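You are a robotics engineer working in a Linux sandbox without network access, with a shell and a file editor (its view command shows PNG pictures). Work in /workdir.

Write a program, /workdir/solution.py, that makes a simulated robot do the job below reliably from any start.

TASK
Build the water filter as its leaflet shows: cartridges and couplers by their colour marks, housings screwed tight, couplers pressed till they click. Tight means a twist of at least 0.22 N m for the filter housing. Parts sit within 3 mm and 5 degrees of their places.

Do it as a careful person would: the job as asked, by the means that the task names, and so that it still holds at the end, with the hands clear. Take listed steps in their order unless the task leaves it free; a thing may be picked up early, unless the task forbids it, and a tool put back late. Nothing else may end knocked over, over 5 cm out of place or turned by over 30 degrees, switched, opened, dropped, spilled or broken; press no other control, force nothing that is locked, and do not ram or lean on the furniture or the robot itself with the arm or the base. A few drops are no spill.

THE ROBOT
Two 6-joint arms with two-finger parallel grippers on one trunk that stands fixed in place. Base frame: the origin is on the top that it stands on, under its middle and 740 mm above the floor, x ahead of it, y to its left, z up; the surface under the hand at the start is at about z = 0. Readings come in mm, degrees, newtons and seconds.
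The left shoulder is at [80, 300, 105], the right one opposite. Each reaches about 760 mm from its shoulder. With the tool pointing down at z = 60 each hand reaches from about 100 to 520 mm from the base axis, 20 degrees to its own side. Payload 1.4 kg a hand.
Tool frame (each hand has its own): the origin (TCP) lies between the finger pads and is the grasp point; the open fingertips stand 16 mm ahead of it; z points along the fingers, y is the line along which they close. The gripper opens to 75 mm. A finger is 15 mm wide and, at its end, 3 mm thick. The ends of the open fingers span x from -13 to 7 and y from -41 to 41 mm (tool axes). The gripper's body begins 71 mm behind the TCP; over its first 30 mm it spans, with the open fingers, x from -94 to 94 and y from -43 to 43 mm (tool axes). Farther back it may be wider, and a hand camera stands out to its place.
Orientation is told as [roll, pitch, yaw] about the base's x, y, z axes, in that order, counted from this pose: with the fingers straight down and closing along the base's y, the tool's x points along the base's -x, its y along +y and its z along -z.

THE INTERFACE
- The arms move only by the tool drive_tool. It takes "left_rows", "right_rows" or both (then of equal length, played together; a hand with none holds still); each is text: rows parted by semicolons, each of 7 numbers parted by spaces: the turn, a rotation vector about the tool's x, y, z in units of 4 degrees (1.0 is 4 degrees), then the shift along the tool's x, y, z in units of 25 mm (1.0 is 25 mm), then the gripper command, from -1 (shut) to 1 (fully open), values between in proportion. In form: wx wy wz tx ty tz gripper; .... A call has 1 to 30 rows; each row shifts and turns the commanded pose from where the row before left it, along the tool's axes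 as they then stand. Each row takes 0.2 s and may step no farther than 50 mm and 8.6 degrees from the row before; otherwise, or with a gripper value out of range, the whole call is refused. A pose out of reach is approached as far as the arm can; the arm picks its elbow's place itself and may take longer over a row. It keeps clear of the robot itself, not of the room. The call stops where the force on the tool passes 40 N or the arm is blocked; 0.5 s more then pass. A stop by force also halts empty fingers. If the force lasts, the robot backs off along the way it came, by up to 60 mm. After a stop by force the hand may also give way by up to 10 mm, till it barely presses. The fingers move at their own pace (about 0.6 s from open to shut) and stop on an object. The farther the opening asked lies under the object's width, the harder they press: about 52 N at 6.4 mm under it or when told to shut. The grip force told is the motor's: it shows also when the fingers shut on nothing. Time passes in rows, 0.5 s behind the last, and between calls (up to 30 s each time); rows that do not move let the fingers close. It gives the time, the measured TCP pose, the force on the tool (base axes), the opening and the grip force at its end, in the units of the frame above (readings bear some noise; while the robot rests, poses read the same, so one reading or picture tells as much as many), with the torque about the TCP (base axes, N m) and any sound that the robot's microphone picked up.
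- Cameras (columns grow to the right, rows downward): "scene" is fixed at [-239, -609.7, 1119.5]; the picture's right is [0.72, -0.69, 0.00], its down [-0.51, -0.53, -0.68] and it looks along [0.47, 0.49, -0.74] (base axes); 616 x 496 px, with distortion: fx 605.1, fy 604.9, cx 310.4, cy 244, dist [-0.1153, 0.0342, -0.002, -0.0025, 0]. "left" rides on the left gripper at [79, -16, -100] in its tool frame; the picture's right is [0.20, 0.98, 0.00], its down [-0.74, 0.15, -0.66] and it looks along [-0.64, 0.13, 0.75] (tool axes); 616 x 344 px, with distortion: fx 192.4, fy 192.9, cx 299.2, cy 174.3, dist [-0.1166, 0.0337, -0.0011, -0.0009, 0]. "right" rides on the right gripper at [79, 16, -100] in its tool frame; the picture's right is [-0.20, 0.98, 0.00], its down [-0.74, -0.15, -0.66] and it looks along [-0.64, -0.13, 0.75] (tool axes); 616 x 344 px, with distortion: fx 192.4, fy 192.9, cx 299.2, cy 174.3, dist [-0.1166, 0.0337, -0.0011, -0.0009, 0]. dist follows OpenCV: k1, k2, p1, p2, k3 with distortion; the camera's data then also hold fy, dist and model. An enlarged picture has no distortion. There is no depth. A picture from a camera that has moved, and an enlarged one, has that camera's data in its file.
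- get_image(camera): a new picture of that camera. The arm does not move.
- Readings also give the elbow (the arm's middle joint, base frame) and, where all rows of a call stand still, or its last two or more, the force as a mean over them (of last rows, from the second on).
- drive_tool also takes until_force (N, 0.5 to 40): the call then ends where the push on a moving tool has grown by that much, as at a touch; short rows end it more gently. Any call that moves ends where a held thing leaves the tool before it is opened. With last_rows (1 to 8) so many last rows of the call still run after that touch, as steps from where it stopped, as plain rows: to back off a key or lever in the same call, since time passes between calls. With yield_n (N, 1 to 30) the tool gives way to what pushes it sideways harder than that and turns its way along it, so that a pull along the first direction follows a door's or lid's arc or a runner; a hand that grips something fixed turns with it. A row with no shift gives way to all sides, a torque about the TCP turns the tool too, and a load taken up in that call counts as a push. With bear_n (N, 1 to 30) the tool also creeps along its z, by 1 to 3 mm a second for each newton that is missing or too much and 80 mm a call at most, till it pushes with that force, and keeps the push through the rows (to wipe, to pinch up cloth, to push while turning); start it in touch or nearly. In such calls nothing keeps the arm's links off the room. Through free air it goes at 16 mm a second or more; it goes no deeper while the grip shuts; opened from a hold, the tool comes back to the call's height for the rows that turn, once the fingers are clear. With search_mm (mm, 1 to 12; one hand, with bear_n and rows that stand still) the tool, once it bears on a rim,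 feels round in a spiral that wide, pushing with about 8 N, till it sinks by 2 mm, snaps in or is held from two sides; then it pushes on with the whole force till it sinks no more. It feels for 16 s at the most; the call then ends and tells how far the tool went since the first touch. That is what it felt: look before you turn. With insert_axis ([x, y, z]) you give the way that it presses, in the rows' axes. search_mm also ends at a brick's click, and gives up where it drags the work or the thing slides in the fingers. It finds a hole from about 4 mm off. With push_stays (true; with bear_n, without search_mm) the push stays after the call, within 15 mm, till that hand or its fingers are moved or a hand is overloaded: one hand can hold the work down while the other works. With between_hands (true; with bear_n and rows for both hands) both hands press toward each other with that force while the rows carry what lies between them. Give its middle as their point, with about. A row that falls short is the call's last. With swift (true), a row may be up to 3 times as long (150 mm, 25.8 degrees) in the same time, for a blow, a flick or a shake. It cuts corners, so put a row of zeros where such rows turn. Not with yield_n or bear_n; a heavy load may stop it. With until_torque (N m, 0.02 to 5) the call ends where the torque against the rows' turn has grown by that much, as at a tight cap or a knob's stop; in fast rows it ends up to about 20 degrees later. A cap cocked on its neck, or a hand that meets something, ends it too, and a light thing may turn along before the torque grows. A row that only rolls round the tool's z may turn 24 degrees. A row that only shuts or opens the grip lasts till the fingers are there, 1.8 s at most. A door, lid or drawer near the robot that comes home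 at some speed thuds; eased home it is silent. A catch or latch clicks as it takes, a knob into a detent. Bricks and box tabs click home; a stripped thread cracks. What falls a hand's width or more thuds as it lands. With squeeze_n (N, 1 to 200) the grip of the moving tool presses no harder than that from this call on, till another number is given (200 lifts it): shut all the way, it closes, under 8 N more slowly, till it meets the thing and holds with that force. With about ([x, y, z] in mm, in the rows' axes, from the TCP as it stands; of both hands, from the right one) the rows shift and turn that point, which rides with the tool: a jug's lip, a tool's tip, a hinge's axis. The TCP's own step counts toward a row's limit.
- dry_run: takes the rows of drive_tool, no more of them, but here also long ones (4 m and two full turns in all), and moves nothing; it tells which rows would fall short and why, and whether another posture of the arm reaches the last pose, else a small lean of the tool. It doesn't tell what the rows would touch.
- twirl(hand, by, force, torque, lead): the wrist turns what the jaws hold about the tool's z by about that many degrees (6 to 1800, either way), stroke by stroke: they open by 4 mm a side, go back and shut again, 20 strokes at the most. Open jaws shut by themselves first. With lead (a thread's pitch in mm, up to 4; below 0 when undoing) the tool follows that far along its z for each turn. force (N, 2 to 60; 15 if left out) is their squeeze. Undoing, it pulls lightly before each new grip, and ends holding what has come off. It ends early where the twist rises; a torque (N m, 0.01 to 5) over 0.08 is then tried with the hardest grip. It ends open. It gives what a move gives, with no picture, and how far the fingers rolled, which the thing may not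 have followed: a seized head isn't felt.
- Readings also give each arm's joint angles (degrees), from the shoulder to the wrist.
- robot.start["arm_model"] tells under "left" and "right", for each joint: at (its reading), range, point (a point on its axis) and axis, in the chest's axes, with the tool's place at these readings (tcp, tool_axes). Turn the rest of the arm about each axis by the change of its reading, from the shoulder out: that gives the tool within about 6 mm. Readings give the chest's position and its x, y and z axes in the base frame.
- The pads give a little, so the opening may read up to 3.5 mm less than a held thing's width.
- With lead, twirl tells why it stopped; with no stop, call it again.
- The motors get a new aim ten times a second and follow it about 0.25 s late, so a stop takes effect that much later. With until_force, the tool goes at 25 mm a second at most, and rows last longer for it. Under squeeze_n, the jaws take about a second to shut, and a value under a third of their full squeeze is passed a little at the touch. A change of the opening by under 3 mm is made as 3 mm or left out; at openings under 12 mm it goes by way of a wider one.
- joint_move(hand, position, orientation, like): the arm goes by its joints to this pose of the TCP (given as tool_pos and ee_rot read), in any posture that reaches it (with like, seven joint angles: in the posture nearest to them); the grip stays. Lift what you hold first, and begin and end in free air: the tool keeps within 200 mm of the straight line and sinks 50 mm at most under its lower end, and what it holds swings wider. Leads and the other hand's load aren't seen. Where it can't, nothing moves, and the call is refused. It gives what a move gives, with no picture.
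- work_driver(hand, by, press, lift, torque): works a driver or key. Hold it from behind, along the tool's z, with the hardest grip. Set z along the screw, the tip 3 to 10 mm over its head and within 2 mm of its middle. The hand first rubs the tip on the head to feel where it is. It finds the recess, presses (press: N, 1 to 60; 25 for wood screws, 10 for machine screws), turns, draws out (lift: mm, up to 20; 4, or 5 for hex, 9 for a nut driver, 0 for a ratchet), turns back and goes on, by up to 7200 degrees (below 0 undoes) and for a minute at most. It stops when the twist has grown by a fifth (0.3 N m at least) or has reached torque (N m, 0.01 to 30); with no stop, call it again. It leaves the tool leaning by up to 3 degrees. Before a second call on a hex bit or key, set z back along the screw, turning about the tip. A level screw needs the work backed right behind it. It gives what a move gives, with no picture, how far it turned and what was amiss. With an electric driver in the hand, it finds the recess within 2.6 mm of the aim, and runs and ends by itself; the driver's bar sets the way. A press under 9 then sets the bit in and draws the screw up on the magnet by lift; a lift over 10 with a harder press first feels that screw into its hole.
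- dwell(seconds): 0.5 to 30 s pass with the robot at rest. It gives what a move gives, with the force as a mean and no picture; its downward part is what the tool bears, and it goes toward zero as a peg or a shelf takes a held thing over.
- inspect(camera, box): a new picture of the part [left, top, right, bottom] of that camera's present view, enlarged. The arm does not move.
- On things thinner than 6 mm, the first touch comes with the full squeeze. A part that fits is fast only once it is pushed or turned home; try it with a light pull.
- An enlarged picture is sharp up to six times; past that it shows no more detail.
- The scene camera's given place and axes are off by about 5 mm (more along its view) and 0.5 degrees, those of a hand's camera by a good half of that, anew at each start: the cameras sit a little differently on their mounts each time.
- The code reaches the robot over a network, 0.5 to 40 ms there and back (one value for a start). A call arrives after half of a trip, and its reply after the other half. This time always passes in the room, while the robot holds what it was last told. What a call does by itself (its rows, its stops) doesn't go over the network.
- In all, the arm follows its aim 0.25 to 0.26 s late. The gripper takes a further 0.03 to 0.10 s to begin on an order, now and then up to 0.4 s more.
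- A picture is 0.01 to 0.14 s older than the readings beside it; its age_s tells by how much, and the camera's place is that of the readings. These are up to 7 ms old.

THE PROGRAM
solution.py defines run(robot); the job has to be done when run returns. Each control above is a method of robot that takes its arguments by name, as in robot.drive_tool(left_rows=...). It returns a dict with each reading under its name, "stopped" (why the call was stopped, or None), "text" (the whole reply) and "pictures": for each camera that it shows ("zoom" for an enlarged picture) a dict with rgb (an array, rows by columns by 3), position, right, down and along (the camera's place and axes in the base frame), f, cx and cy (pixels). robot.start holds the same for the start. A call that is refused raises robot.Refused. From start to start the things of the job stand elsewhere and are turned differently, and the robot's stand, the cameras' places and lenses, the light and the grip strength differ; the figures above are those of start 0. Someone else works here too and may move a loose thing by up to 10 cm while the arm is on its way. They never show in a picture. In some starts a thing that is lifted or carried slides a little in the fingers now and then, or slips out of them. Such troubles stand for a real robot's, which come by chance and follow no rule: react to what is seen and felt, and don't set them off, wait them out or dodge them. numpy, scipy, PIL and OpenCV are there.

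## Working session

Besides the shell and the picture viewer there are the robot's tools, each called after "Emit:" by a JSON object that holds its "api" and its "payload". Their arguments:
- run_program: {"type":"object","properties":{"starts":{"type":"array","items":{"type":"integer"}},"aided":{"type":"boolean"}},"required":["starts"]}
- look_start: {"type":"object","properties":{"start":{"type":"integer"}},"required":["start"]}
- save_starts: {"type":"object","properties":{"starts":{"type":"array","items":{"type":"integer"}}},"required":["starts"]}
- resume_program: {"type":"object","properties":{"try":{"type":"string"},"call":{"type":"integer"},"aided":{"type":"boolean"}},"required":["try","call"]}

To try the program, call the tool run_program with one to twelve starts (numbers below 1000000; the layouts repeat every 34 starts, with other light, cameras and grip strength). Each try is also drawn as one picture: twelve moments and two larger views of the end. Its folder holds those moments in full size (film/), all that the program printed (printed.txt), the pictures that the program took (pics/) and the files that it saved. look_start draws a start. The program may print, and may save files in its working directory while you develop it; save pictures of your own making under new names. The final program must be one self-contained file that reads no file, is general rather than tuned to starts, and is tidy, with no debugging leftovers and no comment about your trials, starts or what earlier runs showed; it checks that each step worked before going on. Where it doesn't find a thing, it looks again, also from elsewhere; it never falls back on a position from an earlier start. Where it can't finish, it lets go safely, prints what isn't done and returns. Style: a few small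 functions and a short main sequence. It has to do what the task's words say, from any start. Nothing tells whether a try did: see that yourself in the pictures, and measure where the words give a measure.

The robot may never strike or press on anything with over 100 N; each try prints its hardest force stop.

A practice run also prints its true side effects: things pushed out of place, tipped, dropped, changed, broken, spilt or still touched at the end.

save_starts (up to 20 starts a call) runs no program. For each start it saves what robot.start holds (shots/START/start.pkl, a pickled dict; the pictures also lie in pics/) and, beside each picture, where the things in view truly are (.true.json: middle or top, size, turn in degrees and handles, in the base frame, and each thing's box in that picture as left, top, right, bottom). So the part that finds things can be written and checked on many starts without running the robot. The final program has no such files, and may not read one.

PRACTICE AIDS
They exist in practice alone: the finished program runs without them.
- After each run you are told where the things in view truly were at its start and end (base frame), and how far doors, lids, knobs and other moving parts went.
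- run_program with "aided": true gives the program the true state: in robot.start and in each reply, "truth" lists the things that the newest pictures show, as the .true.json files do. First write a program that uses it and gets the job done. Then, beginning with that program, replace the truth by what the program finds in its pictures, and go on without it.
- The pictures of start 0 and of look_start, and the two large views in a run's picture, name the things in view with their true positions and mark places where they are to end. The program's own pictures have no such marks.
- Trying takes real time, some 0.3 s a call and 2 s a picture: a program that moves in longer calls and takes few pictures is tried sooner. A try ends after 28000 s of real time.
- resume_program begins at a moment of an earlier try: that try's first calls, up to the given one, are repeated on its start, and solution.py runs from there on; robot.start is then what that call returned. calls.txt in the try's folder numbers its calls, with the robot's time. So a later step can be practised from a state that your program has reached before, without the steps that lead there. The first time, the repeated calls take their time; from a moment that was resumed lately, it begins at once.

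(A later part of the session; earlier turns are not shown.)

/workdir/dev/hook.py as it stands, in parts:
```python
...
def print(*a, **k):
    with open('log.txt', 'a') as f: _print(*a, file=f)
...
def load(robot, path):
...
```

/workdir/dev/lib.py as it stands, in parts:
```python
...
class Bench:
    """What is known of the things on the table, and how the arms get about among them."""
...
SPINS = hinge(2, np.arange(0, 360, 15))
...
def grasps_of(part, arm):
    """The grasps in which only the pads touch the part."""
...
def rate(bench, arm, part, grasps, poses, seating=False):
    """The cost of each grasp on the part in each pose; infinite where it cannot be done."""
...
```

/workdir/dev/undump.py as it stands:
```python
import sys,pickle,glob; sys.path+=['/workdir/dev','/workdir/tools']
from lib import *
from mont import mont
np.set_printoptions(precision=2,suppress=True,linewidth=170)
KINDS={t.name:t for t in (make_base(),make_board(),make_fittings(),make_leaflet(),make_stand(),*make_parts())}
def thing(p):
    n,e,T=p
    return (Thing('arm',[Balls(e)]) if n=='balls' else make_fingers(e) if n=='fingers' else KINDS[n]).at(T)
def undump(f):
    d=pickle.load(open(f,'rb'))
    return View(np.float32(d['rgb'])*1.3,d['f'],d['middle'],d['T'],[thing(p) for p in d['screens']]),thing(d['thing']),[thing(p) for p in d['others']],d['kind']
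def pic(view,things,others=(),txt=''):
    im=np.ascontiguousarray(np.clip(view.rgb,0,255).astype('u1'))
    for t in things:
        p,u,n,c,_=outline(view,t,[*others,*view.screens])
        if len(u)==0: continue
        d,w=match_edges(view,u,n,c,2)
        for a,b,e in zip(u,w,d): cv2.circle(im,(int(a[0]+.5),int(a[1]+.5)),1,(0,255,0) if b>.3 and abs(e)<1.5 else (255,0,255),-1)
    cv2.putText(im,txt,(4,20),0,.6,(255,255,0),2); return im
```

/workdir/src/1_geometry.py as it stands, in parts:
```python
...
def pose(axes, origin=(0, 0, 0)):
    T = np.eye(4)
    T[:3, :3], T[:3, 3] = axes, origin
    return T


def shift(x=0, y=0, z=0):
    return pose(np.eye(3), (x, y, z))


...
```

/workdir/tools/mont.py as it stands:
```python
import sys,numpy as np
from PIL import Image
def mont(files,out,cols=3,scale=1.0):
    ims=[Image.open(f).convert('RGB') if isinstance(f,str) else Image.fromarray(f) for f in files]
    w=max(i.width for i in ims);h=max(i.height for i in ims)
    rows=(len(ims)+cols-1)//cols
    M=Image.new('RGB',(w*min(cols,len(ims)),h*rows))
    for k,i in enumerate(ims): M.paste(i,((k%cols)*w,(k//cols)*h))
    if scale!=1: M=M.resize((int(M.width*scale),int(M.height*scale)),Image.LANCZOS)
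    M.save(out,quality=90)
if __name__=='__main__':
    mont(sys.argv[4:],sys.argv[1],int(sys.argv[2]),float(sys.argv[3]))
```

```bash
cd /workdir; cut -c1-150 runs/032_start3/log.txt | grep -v '~~\|\^\^'
```

```text
PLAN right 0 26.75 90.32292415177929 -74.68431023061245 True
  f1 black ring n1 s0.85 at [263.2 -74.8  27.4] moved [-2.1 -0.9  4.6] lean 1.4
     settle 11.4 0 miss [-0.5 -0.5 -1.3 -0.4  0.3  0.1]
  f2 black ring n1 s0.82 at [263.9 -75.5  27.7] moved [ 0.7 -0.7  0.4] lean 1.4
     settle 6.5 1 miss [-0.4 -0.6 -0.5 -0.2  0.   0.9]
   lifted t=231.8 p [236.9 -78.   78.8] F [1.9, -0.2, -3.2] M [0.0, -0.12, 0.11] open 3.9 11.7 lead [ 0.47 -1.   -1.55  1.31 -0.78  0.74]
  f3 held black ring s0.72 change [-0.4 -0.4  1.2  0.3  0.   0. ]
  f4 held black ring s0.69 change [1.8 0.6 0.8 0.2 0.1 0. ]
  f5 base s0.50 change [-3.   0.2 -1.4 -0.6 -0.9  0.4]
     settle 8.1 2 miss [-0.4  0.2 -1.3 -0.4 -0.1  0.1]
  f6 held black ring s0.68 change [-0.2  0.2 -0.1 -0.  -0.1 -0. ]
  f7 base s0.47 change [ 1.5 -0.7 -0.9 -0.1  1.2 -0.5]
     settle 2.0 8 miss [ 1.2  1.2 -0.6 -0.4 -2.2 -1.2]
  f8 held black ring s0.68 change [ 0.4 -0.1 -0.2  0.   0.2  0. ]
  f9 base s0.43 change [ 0.2  0.4 -3.1 -0.9 -0.9  0.6]
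     settle 1.2 1 miss [ 0.2  0.   0.4  0.4 -0.2 -1.4]
   dipped t=271.8 p [417.6 -66.6  72.6] F [-1.8, -0.7, 1.9] M [-0.06, 0.0, 0.01] open 3.9 11.4 lead [-0.03  1.43 -0.14  0.13  0.06 -0.15]
     settle 2.8 8 miss [-2.1 -0.3 -0.6 -0.  -0.2 -0.7]
   pulled t=287.4 p [418.2 -66.2  72. ] F [1.4, 0.3, 0.0] M [-0.02, 0.05, 0.0] open 3.9 11.5 lead [-0.12 -0.21  0.06 -1.09  0.22  0.25]
  f10 snap back
  f11 black ring n1 s0.50 at [395.7 -73.   44.3] moved [ 1.1 -0.1  2.2] lean 1.2
[ 1.08 -0.12  2.25  0.18  0.18 -0.01]
PLAN right 0 26.75 90.32283163966682 -74.2379395569896 True
  f12 black ring n1 s0.88 at [262.3  10.7  27.5] moved [-2.7 -0.7  4.8] lean 1.4
     settle 12.5 1 miss [ 0.2  1.1 -2.2  0.2  0.1  0.1]
  f13 black ring n1 s0.83 at [263.5  11.2  27.8] moved [1.2 0.6 0.4] lean 1.3
     settle 6.2 1 miss [ 1.2  0.7 -0.9  0.1 -0.3 -0.9]
   lifted t=318.1 p [238.1  10.8  78.6] F [0.7, 0.2, -3.6] M [0.03, -0.11, 0.11] open 3.9 12.2 lead [-0.36 -1.49 -1.52  1.49 -0.73  0.91]
  f14 held black ring s0.72 change [-0.9 -2.3  0.   1.4  0.6  0. ]
  f15 held black ring s0.65 change [ 1.6  0.3  0.6  0.4 -0.5 -0. ]
  f16 base s0.56 change [ 0.2 -0.8  0.1 -0.1 -0.2 -0.4]
     settle 7.9 3 miss [ 0.4  0.4  0.4 -0.5 -0.4 -0.3]
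  f17 held black ring s0.67 change [-0.   0.1 -0.3 -0.2  0.7  0. ]
  f18 base s0.51 change [-2.5  1.2 -1.8 -0.5 -0.1  0.4]
     settle 3.3 2 miss [0.1 0.  1.2 1.1 0.  1.2]
  f19 held black ring s0.69 change [-0.1  0.1  0.  -0.  -0.3 -0. ]
  f20 base s0.51 change [ 1.1 -0.3  0.2 -0.4  0.1 -0.4]
     settle 0.9 3 miss [ 0.6 -0.2 -0.4  0.5 -0.6  0.9]
   dipped t=352.7 p [415.6  18.3  71.3] F [-3.2, -2.4, 1.7] M [-0.06, 0.08, 0.04] open 3.9 11.8 lead [-0.09  1.47 -0.01 -0.57 -0.19 -0.12]
     settle 2.8 8 miss [-0.4 -2.1  0.9  0.  -0.2 -1.5]
   pulled t=368.1 p [417.9  16.9  72.2] F [-1.9, -0.8, -1.1] M [0.07, -0.11, 0.08] open 3.9 11.6 lead [-0.03 -0.46 -0.01 -0.77  0.    0.42]
  f21 snap back
  f22 black ring n1 s0.47 at [394.7  12.1  44.3] moved [ 2.4 -0.2  0.1] lean 1.4
[ 2.43 -0.17  0.13  0.02 -0.49  0.  ]
PLAN left 0 -26.75 -89.67706499219061 75.3637391161751 True
  f23 black ring n1 s0.84 at [262.9  96.   28.1] moved [-1.5 -0.7  5.3] lean 1.4
     settle 12.4 0 miss [ 0.1  1.  -3.1  0.2  0.3  0.4]
  f24 black ring n1 s0.79 at [263.8  95.3  27.9] moved [ 0.9 -0.7 -0.2] lean 1.3
     settle 6.2 1 miss [ 0.1  0.3  0.2 -0.6 -0.  -1.1]
   lifted t=411.3 p [238.1  97.1  82.5] F [0.5, 0.9, -3.7] M [-0.1, 0.03, -0.03] open 3.9 11.6 lead [ 0.46 -1.18 -0.97  0.85  0.83  0.61]
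  f25 held black ring s0.71 change [-0.8 -1.  -1.9 -3.   0.4  0. ]
  f26 held black ring s0.62 change [ 0.2  0.8  0.3  0.3  0.3 -0. ]
  f27 base s0.51 change [ 3.3 -0.2  0.3  0.  -0.1 -0. ]
     settle 4.7 2 miss [ 0.  -0.4 -0.8 -0.2 -0.   0.3]
  f28 held black ring s0.68 change [-0.  -0.   0.2  0.1  0.  -0. ]
  f29 base s0.48 change [-1.2 -0.4 -0.6  0.2  0.6 -0.1]
     settle 1.1 2 miss [ 0.1  0.1 -0.5 -0.4 -0.7 -0.8]
   dipped t=434.1 p [415.5  88.7  71.4] F [0.0, -0.3, 4.2] M [0.07, 0.05, 0.01] open 3.9 11.4 lead [-0.05  1.61  0.08 -0.21 -0.08  0.18]
     settle 2.8 4 miss [-0.4  0.7  0.9 -0.2 -0.5  0.6]
   pulled t=441.8 p [417.8  88.7  72.1] F [1.6, -0.4, 0.2] M [-0.01, 0.01, 0.04] open 3.9 11.3 lead [ 0.06 -0.02 -0.1  -0.42  0.08  0.06]
  f30 snap back
  f31 black ring n1 s0.55 at [395.6  96.5  46.4] moved [ 1.5 -0.   2.6] lean 1.7
[ 1.52 -0.03  2.63 -0.   -0.65 -0.  ]
      truth seal ring [405.0, 95.0, 43.0] yaw 74.0 tilt 0 [41.0, 44.0]
      truth seal ring [405.0, 10.0, 43.0] yaw 108.0 tilt 0 [41.0, 44.0]
      truth seal ring [405.0, -75.0, 43.0] yaw 103.0 tilt 0 [41.0, 44.0]
saved rings 448.5
Traceback (most recent call last):
  File "solution.py", line 1301, in run
    put_cartridge(b, part); save(b, part.colour)
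  File "solution.py", line 1263, in put_cartridge
    arm, g, A, B, last = plan(b, part, b.base.T @ shift(x)); print('PLAN', part.name, arm.name, g.tilt, g.T[2, 3], heading(A), heading(B), last)
  File "solution.py", line 1107, in plan
    raise Trouble(f'no way to bring the {part.name} to its place')
<run_path>.Trouble: no way to bring the white cartridge to its place
```

```bash
cd /workdir
grep -n " 448.5 s" runs/032_start3/calls.txt
cat > dev/off.py <<'EOF'
import sys,pickle; sys.path+=['/workdir/dev']
from undump import *
class R: pass
def offline(path):
    st=pickle.load(open(path,'rb')); r=R(); r.start=pickle.load(open('/workdir/shots/3/start.pkl','rb'))
    r.start['pictures']=dict(scene=st['scene'][3],left=st['arms'][0][6],right=st['arms'][1][6]); b=Bench(r)
    for a,s in zip(b.arms,st['arms']):
        a.errors,a.lens,a.aim,a.width,a.lag,a.mount,a.camera.lens,a.camera.gain,a.hold,held=s
        a.held=None if held is None else b.parts[held]; a.q=a.aim; a.T=a.pose(a.q); a.parked=a.q[0]<-40 and a.q[2]<45
    b.scene.T,b.scene.fix,b.scene.gain,_=st['scene']
    for t,T in zip((b.base,b.board,b.fittings,b.leaflet,*b.parts),st['T']): t.T=T
    for p,s in zip(b.parts,st['seat']): p.seat=s
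    return b
EOF
cat > dev/k2.py <<'EOF'
from off import *
b=offline('/workdir/runs/032_start3/rings.pkl')
for p in b.parts: print(p.name, None if p.T is None else (p.centre,p.T[:3,2]))
print(b.leaflet.T[:3,3],b.board.T[:3,3], [a.errors[1] for a in b.arms])
p=b.parts[3]; gs=grasps_of(p,b.arms[0])
for a in b.arms:
    print(a.name,[ (g.tilt,round(g.T[2,3]),round(c,1),round(d,1)) for g,c,d in zip(gs,rate(b,a,p,gs,p.T@SPINS).min(0),rate(b,a,p,gs,b.base.T@shift(-85)@SPINS,True).min(0))])
EOF
cd dev; python k2.py | sed 's/np.float64//g'
```

```text
241:241 448.5 s dwell
black ring (array([394.07,  96.58,  44.15]), array([ 0.03, -0.  ,  1.  ]))
black ring (array([394.34,  11.58,  44.02]), array([ 0.03, -0.  ,  1.  ]))
black ring (array([394.62, -73.42,  43.88]), array([ 0.03, -0.  ,  1.  ]))
white cartridge (array([ 561.47, -182.68,   18.9 ]), array([ 0.  ,  1.  , -0.02]))
black cartridge (array([457.99, 377.91,  57.87]), array([ 0.01, -0.  ,  1.  ]))
orange cartridge (array([166.77, 208.78,  51.63]), array([ 0.01, -0.  ,  1.  ]))
white housing (array([ 366.16, -357.13,   36.17]), array([-0.86,  0.5 ,  0.  ]))
white housing (array([ 455.06, -255.62,   35.75]), array([ 0.97,  0.24, -0.  ]))
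white housing (array([ 283.88, -195.33,   40.63]), array([-0.04, -1.  , -0.  ]))
blue coupler (array([ 185.87, -184.58,   12.06]), array([ 0.98, -0.21,  0.07]))
red coupler (array([181.78, 144.9 ,  13.54]), array([1.  , 0.01, 0.07]))
[562.68 -22.23   1.78] [370.43  12.72   0.  ] [array([-0.73,  0.61, -0.5 , -3.04, -0.82,  3.75]), array([ 0.07,  0.83, -0.69,  1.45, -0.78, -0.34])]
left [(-90, 83, (inf), (inf)), (-80, 84, (inf), (inf)), (-70, 84, (inf), (0.2)), (-60, 84, (inf), (0.1)), (-50, 85, (inf), (0.1)), (-40, 85, (inf), (0.2)), (-30, 85, (inf), (0.5)), (-20, 85, (inf), (1.7)), (-10, 85, (inf), (inf)), (0, 85, (inf), (inf)), (10, 85, (inf), (inf)), (20, 84, (inf), (0.4)), (30, 84, (inf), (0.0)), (40, 84, (inf), (0.0)), (50, 83, (inf), (0.0)), (60, 83, (inf), (0.0)), (70, 82, (inf), (0.0)), (80, 82, (inf), (0.1)), (90, 81, (inf), (0.5)), (-90, 59, (inf), (inf)), (-80, 60, (inf), (inf)), (-70, 60, (inf), (4.5)), (-60, 60, (inf), (0.5)), (-50, 61, (inf), (0.4)), (-40, 61, (inf), (0.4)), (-30, 61, (inf), (0.5)), (-20, 61, (inf), (0.9)), (-10, 61, (inf), (inf)), (0, 61, (inf), (inf)), (10, 61, (inf), (inf)), (20, 60, (inf), (0.4)), (30, 60, (inf), (0.3)), (40, 60, (inf), (0.3)), (50, 59, (inf), (0.3)), (60, 59, (inf), (0.3)), (70, 58, (inf), (0.4)), (80, 58, (inf), (1.0)), (90, 57, (inf), (inf))]
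right [(-90, 83, (inf), (inf)), (-80, 84, (inf), (inf)), (-70, 84, (inf), (0.5)), (-60, 84, (inf), (0.2)), (-50, 85, (inf), (0.5)), (-40, 85, (inf), (inf)), (-30, 85, (inf), (inf)), (-20, 85, (inf), (inf)), (-10, 85, (inf), (inf)), (0, 85, (inf), (inf)), (10, 85, (inf), (inf)), (20, 84, (inf), (inf)), (30, 84, (inf), (inf)), (40, 84, (inf), (0.1)), (50, 83, (inf), (0.1)), (60, 83, (inf), (0.0)), (70, 82, (inf), (0.0)), (80, 82, (inf), (0.1)), (90, 81, (inf), (3.0)), (-90, 59, (inf), (inf)), (-80, 60, (inf), (inf)), (-70, 60, (inf), (0.8)), (-60, 60, (inf), (0.5)), (-50, 61, (inf), (0.5)), (-40, 61, (inf), (1.0)), (-30, 61, (inf), (inf)), (-20, 61, (inf), (inf)), (-10, 61, (inf), (inf)), (0, 61, (inf), (inf)), (10, 61, (inf), (inf)), (20, 60, (inf), (inf)), (30, 60, (inf), (0.9)), (40, 60, (inf), (0.4)), (50, 59, (inf), (0.3)), (60, 59, (inf), (0.3)), (70, 58, (inf), (0.4)), (80, 58, (inf), (1.8)), (90, 57, (inf), (inf))]
```

```bash
cd /workdir; wc -l src/*.py dev/*.py tools/*
```

```text
   222 src/1_geometry.py
    79 src/2_things.py
   192 src/3_vision.py
   311 src/4_arm.py
   193 src/5_bench.py
   115 src/6_plan.py
    61 src/7_moves.py
    20 dev/a1.py
    18 dev/a2.py
    18 dev/a3.py
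    19 dev/a4.py
    25 dev/a5.py
    23 dev/a6.py
    14 dev/b1.py
     7 dev/b2.py
    33 dev/b3.py
    11 dev/b4.py
    41 dev/b5.py
    33 dev/b6.py
     8 dev/b7.py
    20 dev/b8.py
    21 dev/b9.py
    26 dev/c1.py
    15 dev/dbg.py
    41 dev/e1.py
    47 dev/e2.py
    22 dev/e3.py
    30 dev/e4.py
   115 dev/f0.py
   120 dev/hook.py
    57 dev/k0.py
    13 dev/k1.py
     7 dev/k2.py
  1173 dev/lib.py
    13 dev/off.py
    12 dev/t1.py
    12 dev/t2.py
     9 dev/t3.py
    45 dev/t4.py
    19 dev/undump.py
    42 dev/world.py
     2 tools/build.sh
    18 tools/ed.py
    12 tools/fm.py
    12 tools/list.py
    12 tools/mont.py
  3358 total
```

```bash
cd /workdir; cat src/1_geometry.py src/2_things.py src/3_vision.py
```

```text
"""Builds the water filter: seal rings, cartridges, housings, couplers.

Things are found by fitting the outlines of simple solids to the pictures. The
arms are calibrated against the filter base, and every grasp and insertion is
aimed from a close look of the hand's own camera. Units: mm, degrees, N.
"""
import itertools

import cv2
import numpy as np
from numpy.linalg import inv, norm
from scipy.optimize import least_squares
from scipy.spatial import ConvexHull
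from scipy.spatial.distance import cdist
from scipy.spatial.transform import Rotation


class Trouble(Exception):
    """A step did not work out."""


# ---------------------------------------------------------------- geometry

def pose(axes, origin=(0, 0, 0)):
    T = np.eye(4)
    T[:3, :3], T[:3, 3] = axes, origin
    return T


def shift(x=0, y=0, z=0):
    return pose(np.eye(3), (x, y, z))


def turn(x=0, y=0, z=0):
    return pose(Rotation.from_rotvec((x, y, z), degrees=True).as_matrix())


def twist(v):
    return shift(*v[:3]) @ turn(*v[3:])


def around(point, motion):
    return shift(*point) @ motion @ shift(*np.negative(point))


def apply(T, points):
    return np.asarray(points, float) @ T[:3, :3].T + T[:3, 3]


def unit(v):
    return v / np.maximum(norm(v, axis=-1, keepdims=True), 1e-9)


def gap(A, B):
    """Shift and rotation vector from pose A to pose B."""
    rotation = Rotation.from_matrix(B[:3, :3] @ A[:3, :3].T)
    return np.r_[B[:3, 3] - A[:3, 3], rotation.as_rotvec(degrees=True)]


def line(A, B, steps):
    """Poses from just after A to B."""
    return [around(A[:3, 3], twist(gap(A, B) * t)) @ A for t in np.arange(1, steps + 1) / steps]


def lean(A, B):
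    """Angle between the z axes of two poses."""
    return np.degrees(np.arccos(np.clip(A[:3, 2] @ B[:3, 2], -1, 1)))


def aligned(T, like):
    """The pose T, turned about its z axis to be as near as can be to another."""
    return T @ turn(z=heading(inv(T) @ like))


def heading(T):
    return np.degrees(np.arctan2(T[1, 0], T[0, 0]))


def circle(count):
    angle = np.arange(count) * 2 * np.pi / count
    return np.c_[np.cos(angle), np.sin(angle), 0 * angle]


def spaced(a, b, spacing):
    count = int(np.clip(norm(b - a) / spacing, 1, 150))
    return a + np.outer((np.arange(count) + 0.5) / count, b - a)


class Tube:
    """A cylinder along z, solid or hollow."""

    def __init__(self, z0, z1, outer, colour=None, inner=0, x=0, y=0):
        self.z0, self.z1, self.outer, self.inner, self.colour = z0, z1, outer, inner, colour
        self.at = np.array([x, y, 0.0])
        self.points = np.vstack([self.at + outer * circle(12) + (0, 0, z) for z in (z0, z1)])

    def silhouette(self, eye, spacing):
        """Rows of point, tangent and outward direction."""
        eye, rows = eye - self.at, []
        for radius, side in [(self.outer, 1), (self.inner, -1)][:1 + (self.inner > 0)]:
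            out = circle(int(np.clip(2 * np.pi * radius / spacing, 10, 150)))
            for z, up in ((self.z0, -1), (self.z1, 1)):
                u = out[(side * (out @ eye - radius) > 0) != ((eye[2] - z) * up > 0)]
                rows.append(np.c_[self.at + radius * u + (0, 0, z), -u[:, 1], u[:, 0], u[:, 2], side * u + (0, 0, up)])
        for side in (-1, 1) if norm(eye[:2]) > self.outer else ():
            angle = np.arctan2(eye[1], eye[0]) + side * np.arccos(self.outer / norm(eye[:2]))
            u = np.array([np.cos(angle), np.sin(angle), 0])
            foot = self.at + self.outer * u
            points = spaced(foot + (0, 0, self.z0), foot + (0, 0, self.z1), spacing)
            rows.append(np.c_[points, np.tile([0, 0, 1, *u], (len(points), 1))])
        return np.vstack(rows)

    def hides(self, points, eye, slack=0.3):
        p, d = points - self.at, eye - points + 1e-9
        ends = (self.z0 + slack - p[:, 2]) / d[:, 2], (self.z1 - slack - p[:, 2]) / d[:, 2]
        first, last = np.maximum(np.minimum(*ends), 0), np.minimum(np.maximum(*ends), 1)
        nearest = np.clip(-(p * d)[:, :2].sum(1) / (d * d)[:, :2].sum(1), first, last)
        a, b, c = (np.hypot(p[:, 0] + t * d[:, 0], p[:, 1] + t * d[:, 1]) for t in (nearest, first, last))
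        return (first < last) & (a < self.outer - slack) & (np.maximum(b, c) > self.inner + slack)

    def distance(self, points):
        x, y, z = (points - self.at).T
        side, end = np.hypot(x, y) - self.outer, np.maximum(self.z0 - z, z - self.z1)
        return np.where((side > 0) & (end > 0), np.hypot(side, end), np.maximum(side, end))


class Hull:
    """A convex solid."""

    def __init__(self, points, colour=None):
        hull = ConvexHull(points)
        self.points, self.colour, self.facets = hull.points, colour, hull.equations
        self.planes = np.unique(hull.equations.round(5), axis=0)
        self.edges = np.array([(i, j, *np.delete(hull.simplices[i], k))
                               for (i, k), j in np.ndenumerate(hull.neighbors) if i < j])

    def silhouette(self, eye, spacing):
        front, rows = self.facets @ np.r_[eye, 1] > 0, [np.zeros((0, 9))]
        for i, j, a, b in self.edges[front[self.edges[:, 0]] != front[self.edges[:, 1]]]:
            a, b = self.points[[a, b]]
            points = spaced(a, b, spacing)
            out = self.facets[i, :3] + self.facets[j, :3]
            rows.append(np.c_[points, np.tile([*unit(b - a), *out], (len(points), 1))])
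        return np.vstack(rows)

    def hides(self, points, eye, slack=0.3):
        rate = (eye - points) @ self.planes[:, :3].T + 1e-9
        t = -(points @ self.planes[:, :3].T + self.planes[:, 3] + slack) / rate
        return np.where(rate < 0, t, 0).max(1).clip(0) < np.where(rate > 0, t, 1).min(1).clip(None, 1)

    def distance(self, points):
        return (points @ self.planes[:, :3].T + self.planes[:, 3]).max(1)


class Balls:
    """A cluster of balls, given as rows of x, y, z and radius."""

    def __init__(self, balls):
        self.centres, self.radii, self.colour = balls[:, :3], balls[:, 3], None
        self.points = np.vstack([self.centres + side * balls[:, 3:] for side in (-1, 1)])

    def hides(self, points, eye):
        ways, offsets = unit(points - eye), self.centres - eye
        along = np.minimum(ways @ offsets.T, norm(points - eye, axis=1)[:, None])
        return ((offsets ** 2).sum(1) - 2 * along * (ways @ offsets.T) + along ** 2 < self.radii ** 2).any(1)

    def distance(self, points):
        return (cdist(points, self.centres) - self.radii).min(1)


def box(xs, ys, zs, colour=None, bevel=0):
    corners = np.array(list(itertools.product(xs, ys, zs)), float)
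    inward = np.sign(corners.mean(0) - corners) * bevel
    return Hull(np.vstack([corners + inward * keep for keep in 1 - np.eye(3)]) if bevel else corners, colour)


class Thing:
    """A rigid group of solids, with its pose once it is known."""

    spread = (30, 30, 1.5, 0.5, 0.5, 6)      # how far a fit may shift and turn it

    def __init__(self, name, solids, T=None):
        self.name, self.solids, self.T = name, solids, T
        self.points = np.vstack([s.points for s in solids])
        self.middle = (self.points.min(0) + self.points.max(0)) / 2
        self.size = norm(self.points - self.middle, axis=1).max()

    def at(self, T):
        """A copy in another pose."""
        other = object.__new__(type(self))
        other.__dict__.update(self.__dict__, T=T)
        return other

    @property
    def centre(self):
        return apply(self.T, self.middle)

    @property
    def cloud(self):
        return apply(self.T, self.points)

    @property
    def bounds(self):
        return self.cloud.min(0) - 1, self.cloud.max(0) + 1

    def distance(self, points):
        local = apply(inv(self.T), points)
        return np.min([s.distance(local) for s in self.solids], axis=0)

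    def hides(self, points, eye, colour=None):
        """Which lines from the points to the eye cross a solid (of that colour)?"""
        hidden = np.zeros(len(points), bool)
        near = norm(np.cross(unit(points - eye), self.centre - eye), axis=1) < self.size * 1.05
        if near.any():
            back = inv(self.T)
            local, eye = apply(back, points[near]), apply(back, eye)
            for solid in self.solids:
                if colour in (None, solid.colour):
                    hidden[near] |= solid.hides(local, eye)
        return hidden


# -------------------------------------------------------------- the things

BOARD_TOP = 9
BASE_TOP = 40.5
SOCKETS = {'white': -85, 'black': 0, 'orange': 85}      # along the base, by colour mark
NIPPLES = {'blue': -148, 'red': 148}
RESTS = (-85, 0, 85)


class Part(Thing):
    """A loose round part; z runs from its lower end up its axis."""

    def __init__(self, kind, colour, solids):
        super().__init__(f'{colour} {kind}', solids)
        self.kind, self.colour = kind, colour
        self.radius, self.length = self.points[:, 0].max(), self.points[:, 2].max()
        self.balls = np.array([(*s.outer * 0.8 * way[:2], z, s.outer * 0.25 + 1) for s in solids for way in circle(8)
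                               for z in np.linspace(s.z0, s.z1, int((s.z1 - s.z0) / 25) + 2)[:-1]]
                              + [(0, 0, self.length - 3, 8)])
        self.seat = None

    @property
    def upright(self):
        return self.T[2, 2] > 0.9

    @property
    def spread(self):
        return (30, 30, 3, 0.5, 0.5, 1) if self.upright else (30, 30, 3, 4, 4, 15)


def make_parts():
    rings = [Part('ring', 'black', [Tube(0.2, 2.8, 28.5, 'black', 25)]) for _ in SOCKETS]
    cartridges = [Part('cartridge', c, [Tube(0, 5.5, 19, c), Tube(5.5, 89.5, 18.5, c), Tube(89.5, 95, 19, c)])
                  for c in SOCKETS]
    housings = [Part('housing', 'white', [Tube(0, 14, 28.4, 'white', 25), Tube(14, 98, 28, 'glass', 27.9),
                                          Tube(98, 104.4, 28.6, 'white'), Tube(104.4, 109.5, 23, 'white'),
                                          Tube(109.5, 128, 18.3, 'white')]) for _ in SOCKETS]
    couplers = [Part('coupler', c, [Tube(0, 22, 12.3, c), Tube(22, 32, 11, 'grey'), Tube(35, 53, 5.1, 'brass')])
                for c in NIPPLES]
    return rings + cartridges + housings + couplers


def make_base():
    """x runs from the blue nipple to the red one; z = 0 is the top face."""
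    solids = [box((-168, 168), (-48, 48), (-30, 0), 'steel', 1.7)]
    for colour, x in SOCKETS.items():
        solids += [Tube(0, 11.7, 24.3, 'white', 21, x), Tube(0, 18.5, 5.45, 'white', 0, x),
                   box((x - 22, x + 22), (-44, -34), (0, 0.2), 'mark')]
    for colour, x in NIPPLES.items():
        solids += [Tube(0, 3.7, 13, colour, 0, x), Tube(3.7, 22.7, 5.75, 'brass', 0, x)]
    return Thing('base', solids)


def make_board():
    """x runs along the board, y away from the robot."""
    corners = [(x * (410 - inset), y * (168 - inset), z) for x in (-1, 1) for y in (-1, 1)
               for z, inset in ((0, 3), (BOARD_TOP, 0))]       # the foot is lost in shadow
    return Thing('board', [Hull(corners, 'wood')])


def make_fittings():
    """The mat, the ring rests and the pegs, in the board's axes."""
    solids = [box((-176, 176), (-32, 82), (BOARD_TOP, 11))]
    solids += [box((x - 32, x + 32), (-117, -93), (BOARD_TOP, 23)) for x in RESTS]
    solids += [Tube(BOARD_TOP, 24, 5.5, None, 0, x, y) for x, y in ((-255, 10), (-255, -90), (-310, 110))]
    return Thing('fittings', solids)


def make_leaflet():
    """It stands like a tent; its front edge lies along x."""
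    return Thing('leaflet', [Hull([(x, y, z) for x in (-210, 210) for y, z in ((0, 0), (134, 265), (193, 0))], 'white')])


def make_stand():
    """The robot's trunk and the feet of its arms."""
    return Thing('stand', [Tube(0, 130, 62), Tube(130, 700, 60, None, 0, -35, 0)]
                 + [Tube(0, 140, 60, None, 0, 60, y) for y in (-300, 300)], np.eye(4))


# ------------------------------------------------------------------ vision

WOOD = np.array([170.0, 140.0, 96.0])
HUES = {'white': ((.345, .335, .32), .06), 'grey': ((.34, .33, .33), .05), 'wood': ((.42, .345, .235), .065),
        'orange': ((.59, .35, .06), .14), 'brass': ((.55, .385, .065), .14), 'red': ((.72, .15, .13), .22),
        'blue': ((.10, .28, .62), .16), 'steel': ((.25, .335, .415), .08)}
SHADES = {'black': (65, 1.2, 25), 'dark': (115, 2.5, 45)}


def soft_step(x):
    return 0.5 + 0.5 * np.tanh(x)


def likeness(colour, rgb):
    """How much pixels look like a colour, from 0 to 1."""
    if colour == 'mark':
        return 1 - likeness('steel', rgb)
    bright = rgb.mean(-1)
    if colour in SHADES:
        level, purity, softness = SHADES[colour]
        return soft_step((level - bright - purity * np.ptp(rgb, axis=-1)) / softness)
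    hue, tolerance = HUES[colour]
    off = norm(rgb / (3 * bright[..., None] + 1) - np.float32(hue), axis=-1)
    level = np.clip((bright - 45) / 170, 0, 1) if colour == 'white' else soft_step((bright - 35) / 12)
    return soft_step((tolerance - off) / (0.4 * tolerance)) * level


def colour_gain(rgb):
    """Factors that bring the board in a picture to its usual colour."""
    pixels = rgb.reshape(-1, 3).astype(np.float32)
    r, g, b = np.log(pixels + 6).T
    wooden = (r - b > 0.35) & (r - b < 0.9) & (r - g > 0.05) & (g - b > 0.2) & (pixels[:, 0] > 70)
    return WOOD / np.median(pixels[wooden], axis=0) if wooden.mean() > 0.02 else np.ones(3)


def camera_pose(picture):
    axes = np.c_[picture['right'], picture['down'], picture['along']]
    return pose(Rotation.from_matrix(axes).as_matrix(), picture['position'])


class View:
    """A picture without distortion, its camera's pose, and what stands in front."""

    def __init__(self, rgb, f, centre, T, screens=()):
        self.rgb, self.f, self.middle, self.T, self.screens = rgb, f, np.array(centre), T, list(screens)
        self.eye, self.maps = T[:3, 3], {}

    def project(self, points):
        local = (points - self.eye) @ self.T[:3, :3]
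        return local[..., :2] / np.maximum(local[..., 2:], 1) * self.f + self.middle

    def ray(self, pixel):
        return self.T[:3, :3] @ np.r_[(pixel - self.middle) / self.f, 1]

    def shows(self, pixels, border=3):
        return ((pixels > border) & (pixels < np.array(self.rgb.shape[1::-1]) - 1 - border)).all(-1)

    def scale(self, point):
        """mm per pixel at a point."""
        return max((point - self.eye) @ self.T[:3, 2], 30) / self.f

    def within(self, T):
        """The same view, told in the axes of a pose."""
        return View(self.rgb, self.f, self.middle, inv(T) @ self.T, [s.at(inv(T) @ s.T) for s in self.screens])

    def shrunk(self, factor):
        if factor > 0.9:
            return self
        rgb = cv2.resize(self.rgb, None, fx=factor, fy=factor, interpolation=cv2.INTER_AREA)
        return View(rgb, self.f * factor, (self.middle + 0.5) * factor - 0.5, self.T, self.screens)

    def edge_maps(self, colour):
        """For 16 outward directions, how well each pixel suits an outline of that colour."""
        if colour not in self.maps:
            like = cv2.GaussianBlur(likeness(colour, self.rgb), (0, 0), 0.7)
            dy, dx = np.gradient(like)
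            size = np.hypot(dx, dy) + 1e-6
            maps = [np.maximum(-(dx * c + dy * s) / size, 0) ** 6 * size / (size + 0.05) for c, s, _ in circle(16)]
            self.maps[colour] = np.array([cv2.GaussianBlur(cv2.dilate(m.astype('f4'), np.ones((3, 3))), (0, 0), 0.8)
                                          for m in maps])
        return self.maps[colour]


def outline(view, thing, others=(), step=4):
    """The visible outline (points, pixels, outward normals, colours), and how many points are hidden."""
    eye = apply(inv(thing.T), view.eye)
    solids = [s for s in thing.solids if s.colour not in (None, 'glass')]
    rows = [s.silhouette(eye, step * norm(eye - s.points.mean(0)) / view.f) for s in solids]
    colours = np.repeat([s.colour for s in solids], [len(r) for r in rows])
    rows, axes = np.vstack(rows), thing.T[:3, :3].T
    points, along, out = apply(thing.T, rows[:, :3]), rows[:, 3:6] @ axes, rows[:, 6:] @ axes
    out = unit(np.cross(along, points - view.eye)) * np.sign((np.cross(along, points - view.eye) * out).sum(1))[:, None]
    pixels = view.project(points)
    normals = unit(view.project(points + 0.01 * along) - pixels)[:, ::-1] * (1, -1)
    normals *= np.sign(((view.project(points + 0.01 * out) - pixels) * normals).sum(1))[:, None]
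    own = ~thing.hides(points, view.eye)
    keep = own & view.shows(pixels) & ((points - view.eye) @ view.T[:3, 2] > 20)
    behind = view.eye + 4 * (points + out * max(0.8, 1.5 * view.scale(thing.centre)) - view.eye)
    for other in (thing, *others):
        if other is not thing:
            keep[keep] = ~other.hides(points[keep], view.eye)
        for colour in {s.colour for s in other.solids} & set(colours):
            same = keep & (colours == colour)
            keep[same] = ~other.hides(behind[same], view.eye, colour)
        own = own & (keep | ~view.shows(pixels)) if other is thing else own
    return points[keep], pixels[keep], normals[keep], colours[keep], own.sum() - keep.sum()


def match_edges(view, pixels, normals, colours, reach):
    """For each outline pixel: how far off the likeliest edge lies, and its strength."""
    steps = np.arange(-reach - 3, reach + 4)
    probe = pixels[:, None] + normals[:, None] * steps[:, None]
    across = normals[:, None, ::-1] * (1, -1)
    rgb = sum(cv2.remap(view.rgb, np.float32(probe + k * across), None, cv2.INTER_LINEAR,
                        borderMode=cv2.BORDER_REPLICATE) for k in (-1, 0, 1)) / 3
    slope, like = norm(np.gradient(rgb, axis=1), axis=2), np.zeros(rgb.shape[:2])
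    for colour in set(colours):
        like[colours == colour] = likeness(colour, rgb[colours == colour])
    before, here, after = slope[:, 2:-4], slope[:, 3:-3], slope[:, 4:-2]
    inside, outside = like[:, 1:-5], like[:, 5:-1]
    strength = here / (here + 4) * np.clip(3 * (inside - outside) / (inside + 0.2), 0, 1)
    strength *= here >= np.maximum(before, after)
    best = np.arange(len(pixels)), (strength * np.exp(-0.5 * (steps[3:-3] / reach) ** 2)).argmax(1)
    bend = before[best] - 2 * here[best] + after[best] - 1e-6
    return steps[3:-3][best[1]] + np.clip(0.5 * (before - after)[best] / bend, -0.5, 0.5), strength[best]


def fit(view, thing, spread, others=(), reaches=(10, 7, 5, 3, 2, 2)):
    """Refines a thing's pose within a spread (x, y, z, three turns); gives it and a score from 0 to 1."""
    x, centre, start, prior = np.zeros(6), thing.centre, thing.T, 1 / np.square(np.array(spread, float))
    for reach in reaches:
        points, pixels, normals, colours, hidden = outline(view, thing, [*others, *view.screens])
        if len(points) < 12:
            return thing, 0
        offsets, strength = match_edges(view, pixels, normals, colours, reach)
        local = apply(inv(thing.T), points)
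        for _ in range(3):
            points = apply(thing.T, local)
            now = view.project(points)
            errors = ((now - pixels) * normals).sum(1) - offsets
            depth = (points - view.eye) @ view.T[:3, 2]
            slope = np.c_[normals * view.f, -((now - view.middle) * normals).sum(1)] / depth[:, None] @ view.T[:3, :3].T
            J = np.c_[slope, np.radians(np.cross(points - thing.centre, slope))]
            weights = strength / (1 + (2 * errors / reach) ** 2) ** 2
            x -= np.linalg.solve(J.T * weights @ J + np.diag(prior), J.T @ (weights * errors) + prior * x)
            thing = thing.at(around(centre, twist(x)) @ start)
    return thing, (strength * np.exp(-0.5 * (errors / 1.2) ** 2)).sum() / (len(errors) + 0.4 * hidden + 15)


def slide(view, thing, reach, others=()):
    """Slides a thing level, by up to reach, to where its outline suits best; gives the score and the thing."""
    _, pixels, normals, colours, hidden = outline(view, thing, others, max(2, thing.size / view.scale(thing.centre) / 14))
    if len(pixels) < 10:
        return 0, thing
    span = int(reach / view.scale(thing.centre)) + 1
    steps = np.arange(-span, span + 1)
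    height, width = view.rgb.shape[:2]
    columns = np.clip(np.rint(pixels[:, :1]).astype(int) + steps, 0, width - 1)
    rows = np.clip(np.rint(pixels[:, 1:]).astype(int) + steps, 0, height - 1)
    ways = np.rint(np.arctan2(normals[:, 1], normals[:, 0]) * 8 / np.pi).astype(int) % 16
    votes = sum(view.edge_maps(c)[w].take(r, 0).take(k, 1) for c, w, r, k in zip(colours, ways, rows, columns))
    row, column = np.unravel_index(votes.argmax(), votes.shape)
    ray = view.ray(view.project(thing.centre) + steps[[column, row]])
    place = view.eye + ray * (thing.centre[2] - view.eye[2]) / min(ray[2], -0.05)
    return votes.max() / (len(pixels) + 0.4 * hidden + 8), thing.at(shift(*place - thing.centre) @ thing.T)


def best_slides(view, guesses, reach, others=(), pixel=2.0):
    coarse = view.shrunk(np.median([view.scale(g.centre) for g in guesses]) / pixel)
    return sorted((slide(coarse, g, reach, others) for g in guesses), key=lambda found: -found[0])


def search(view, guesses, reach, others=(), tries=4, spread=None):
    """The best fit that starts from any of the guesses; gives the thing and its score."""
    pixel = np.clip(guesses[0].size / 35, 0.9, 2.5)
    starts = best_slides(view, guesses, reach, [*others, *view.screens] if len(guesses) < 10 else (), pixel)[:tries]
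    fits = []
    for _, thing in starts:
        coarse, free = view.shrunk(1.5 * view.scale(thing.centre) / pixel), spread or thing.spread
        thing, _ = fit(coarse, thing, free, others, (7, 5, 4, 3))
        fits.append(fit(view, thing, free, others, (6, 4, 3, 2, 2)))
    return max(fits, key=lambda found: found[1])


def standing(part, x, y, floor):
    return part.at(shift(x, y, floor))


def lying(part, x, y, floor, angle):
    return part.at(shift(x, y, floor + part.radius) @ turn(z=angle) @ turn(y=90) @ shift(z=-part.length / 2))
```

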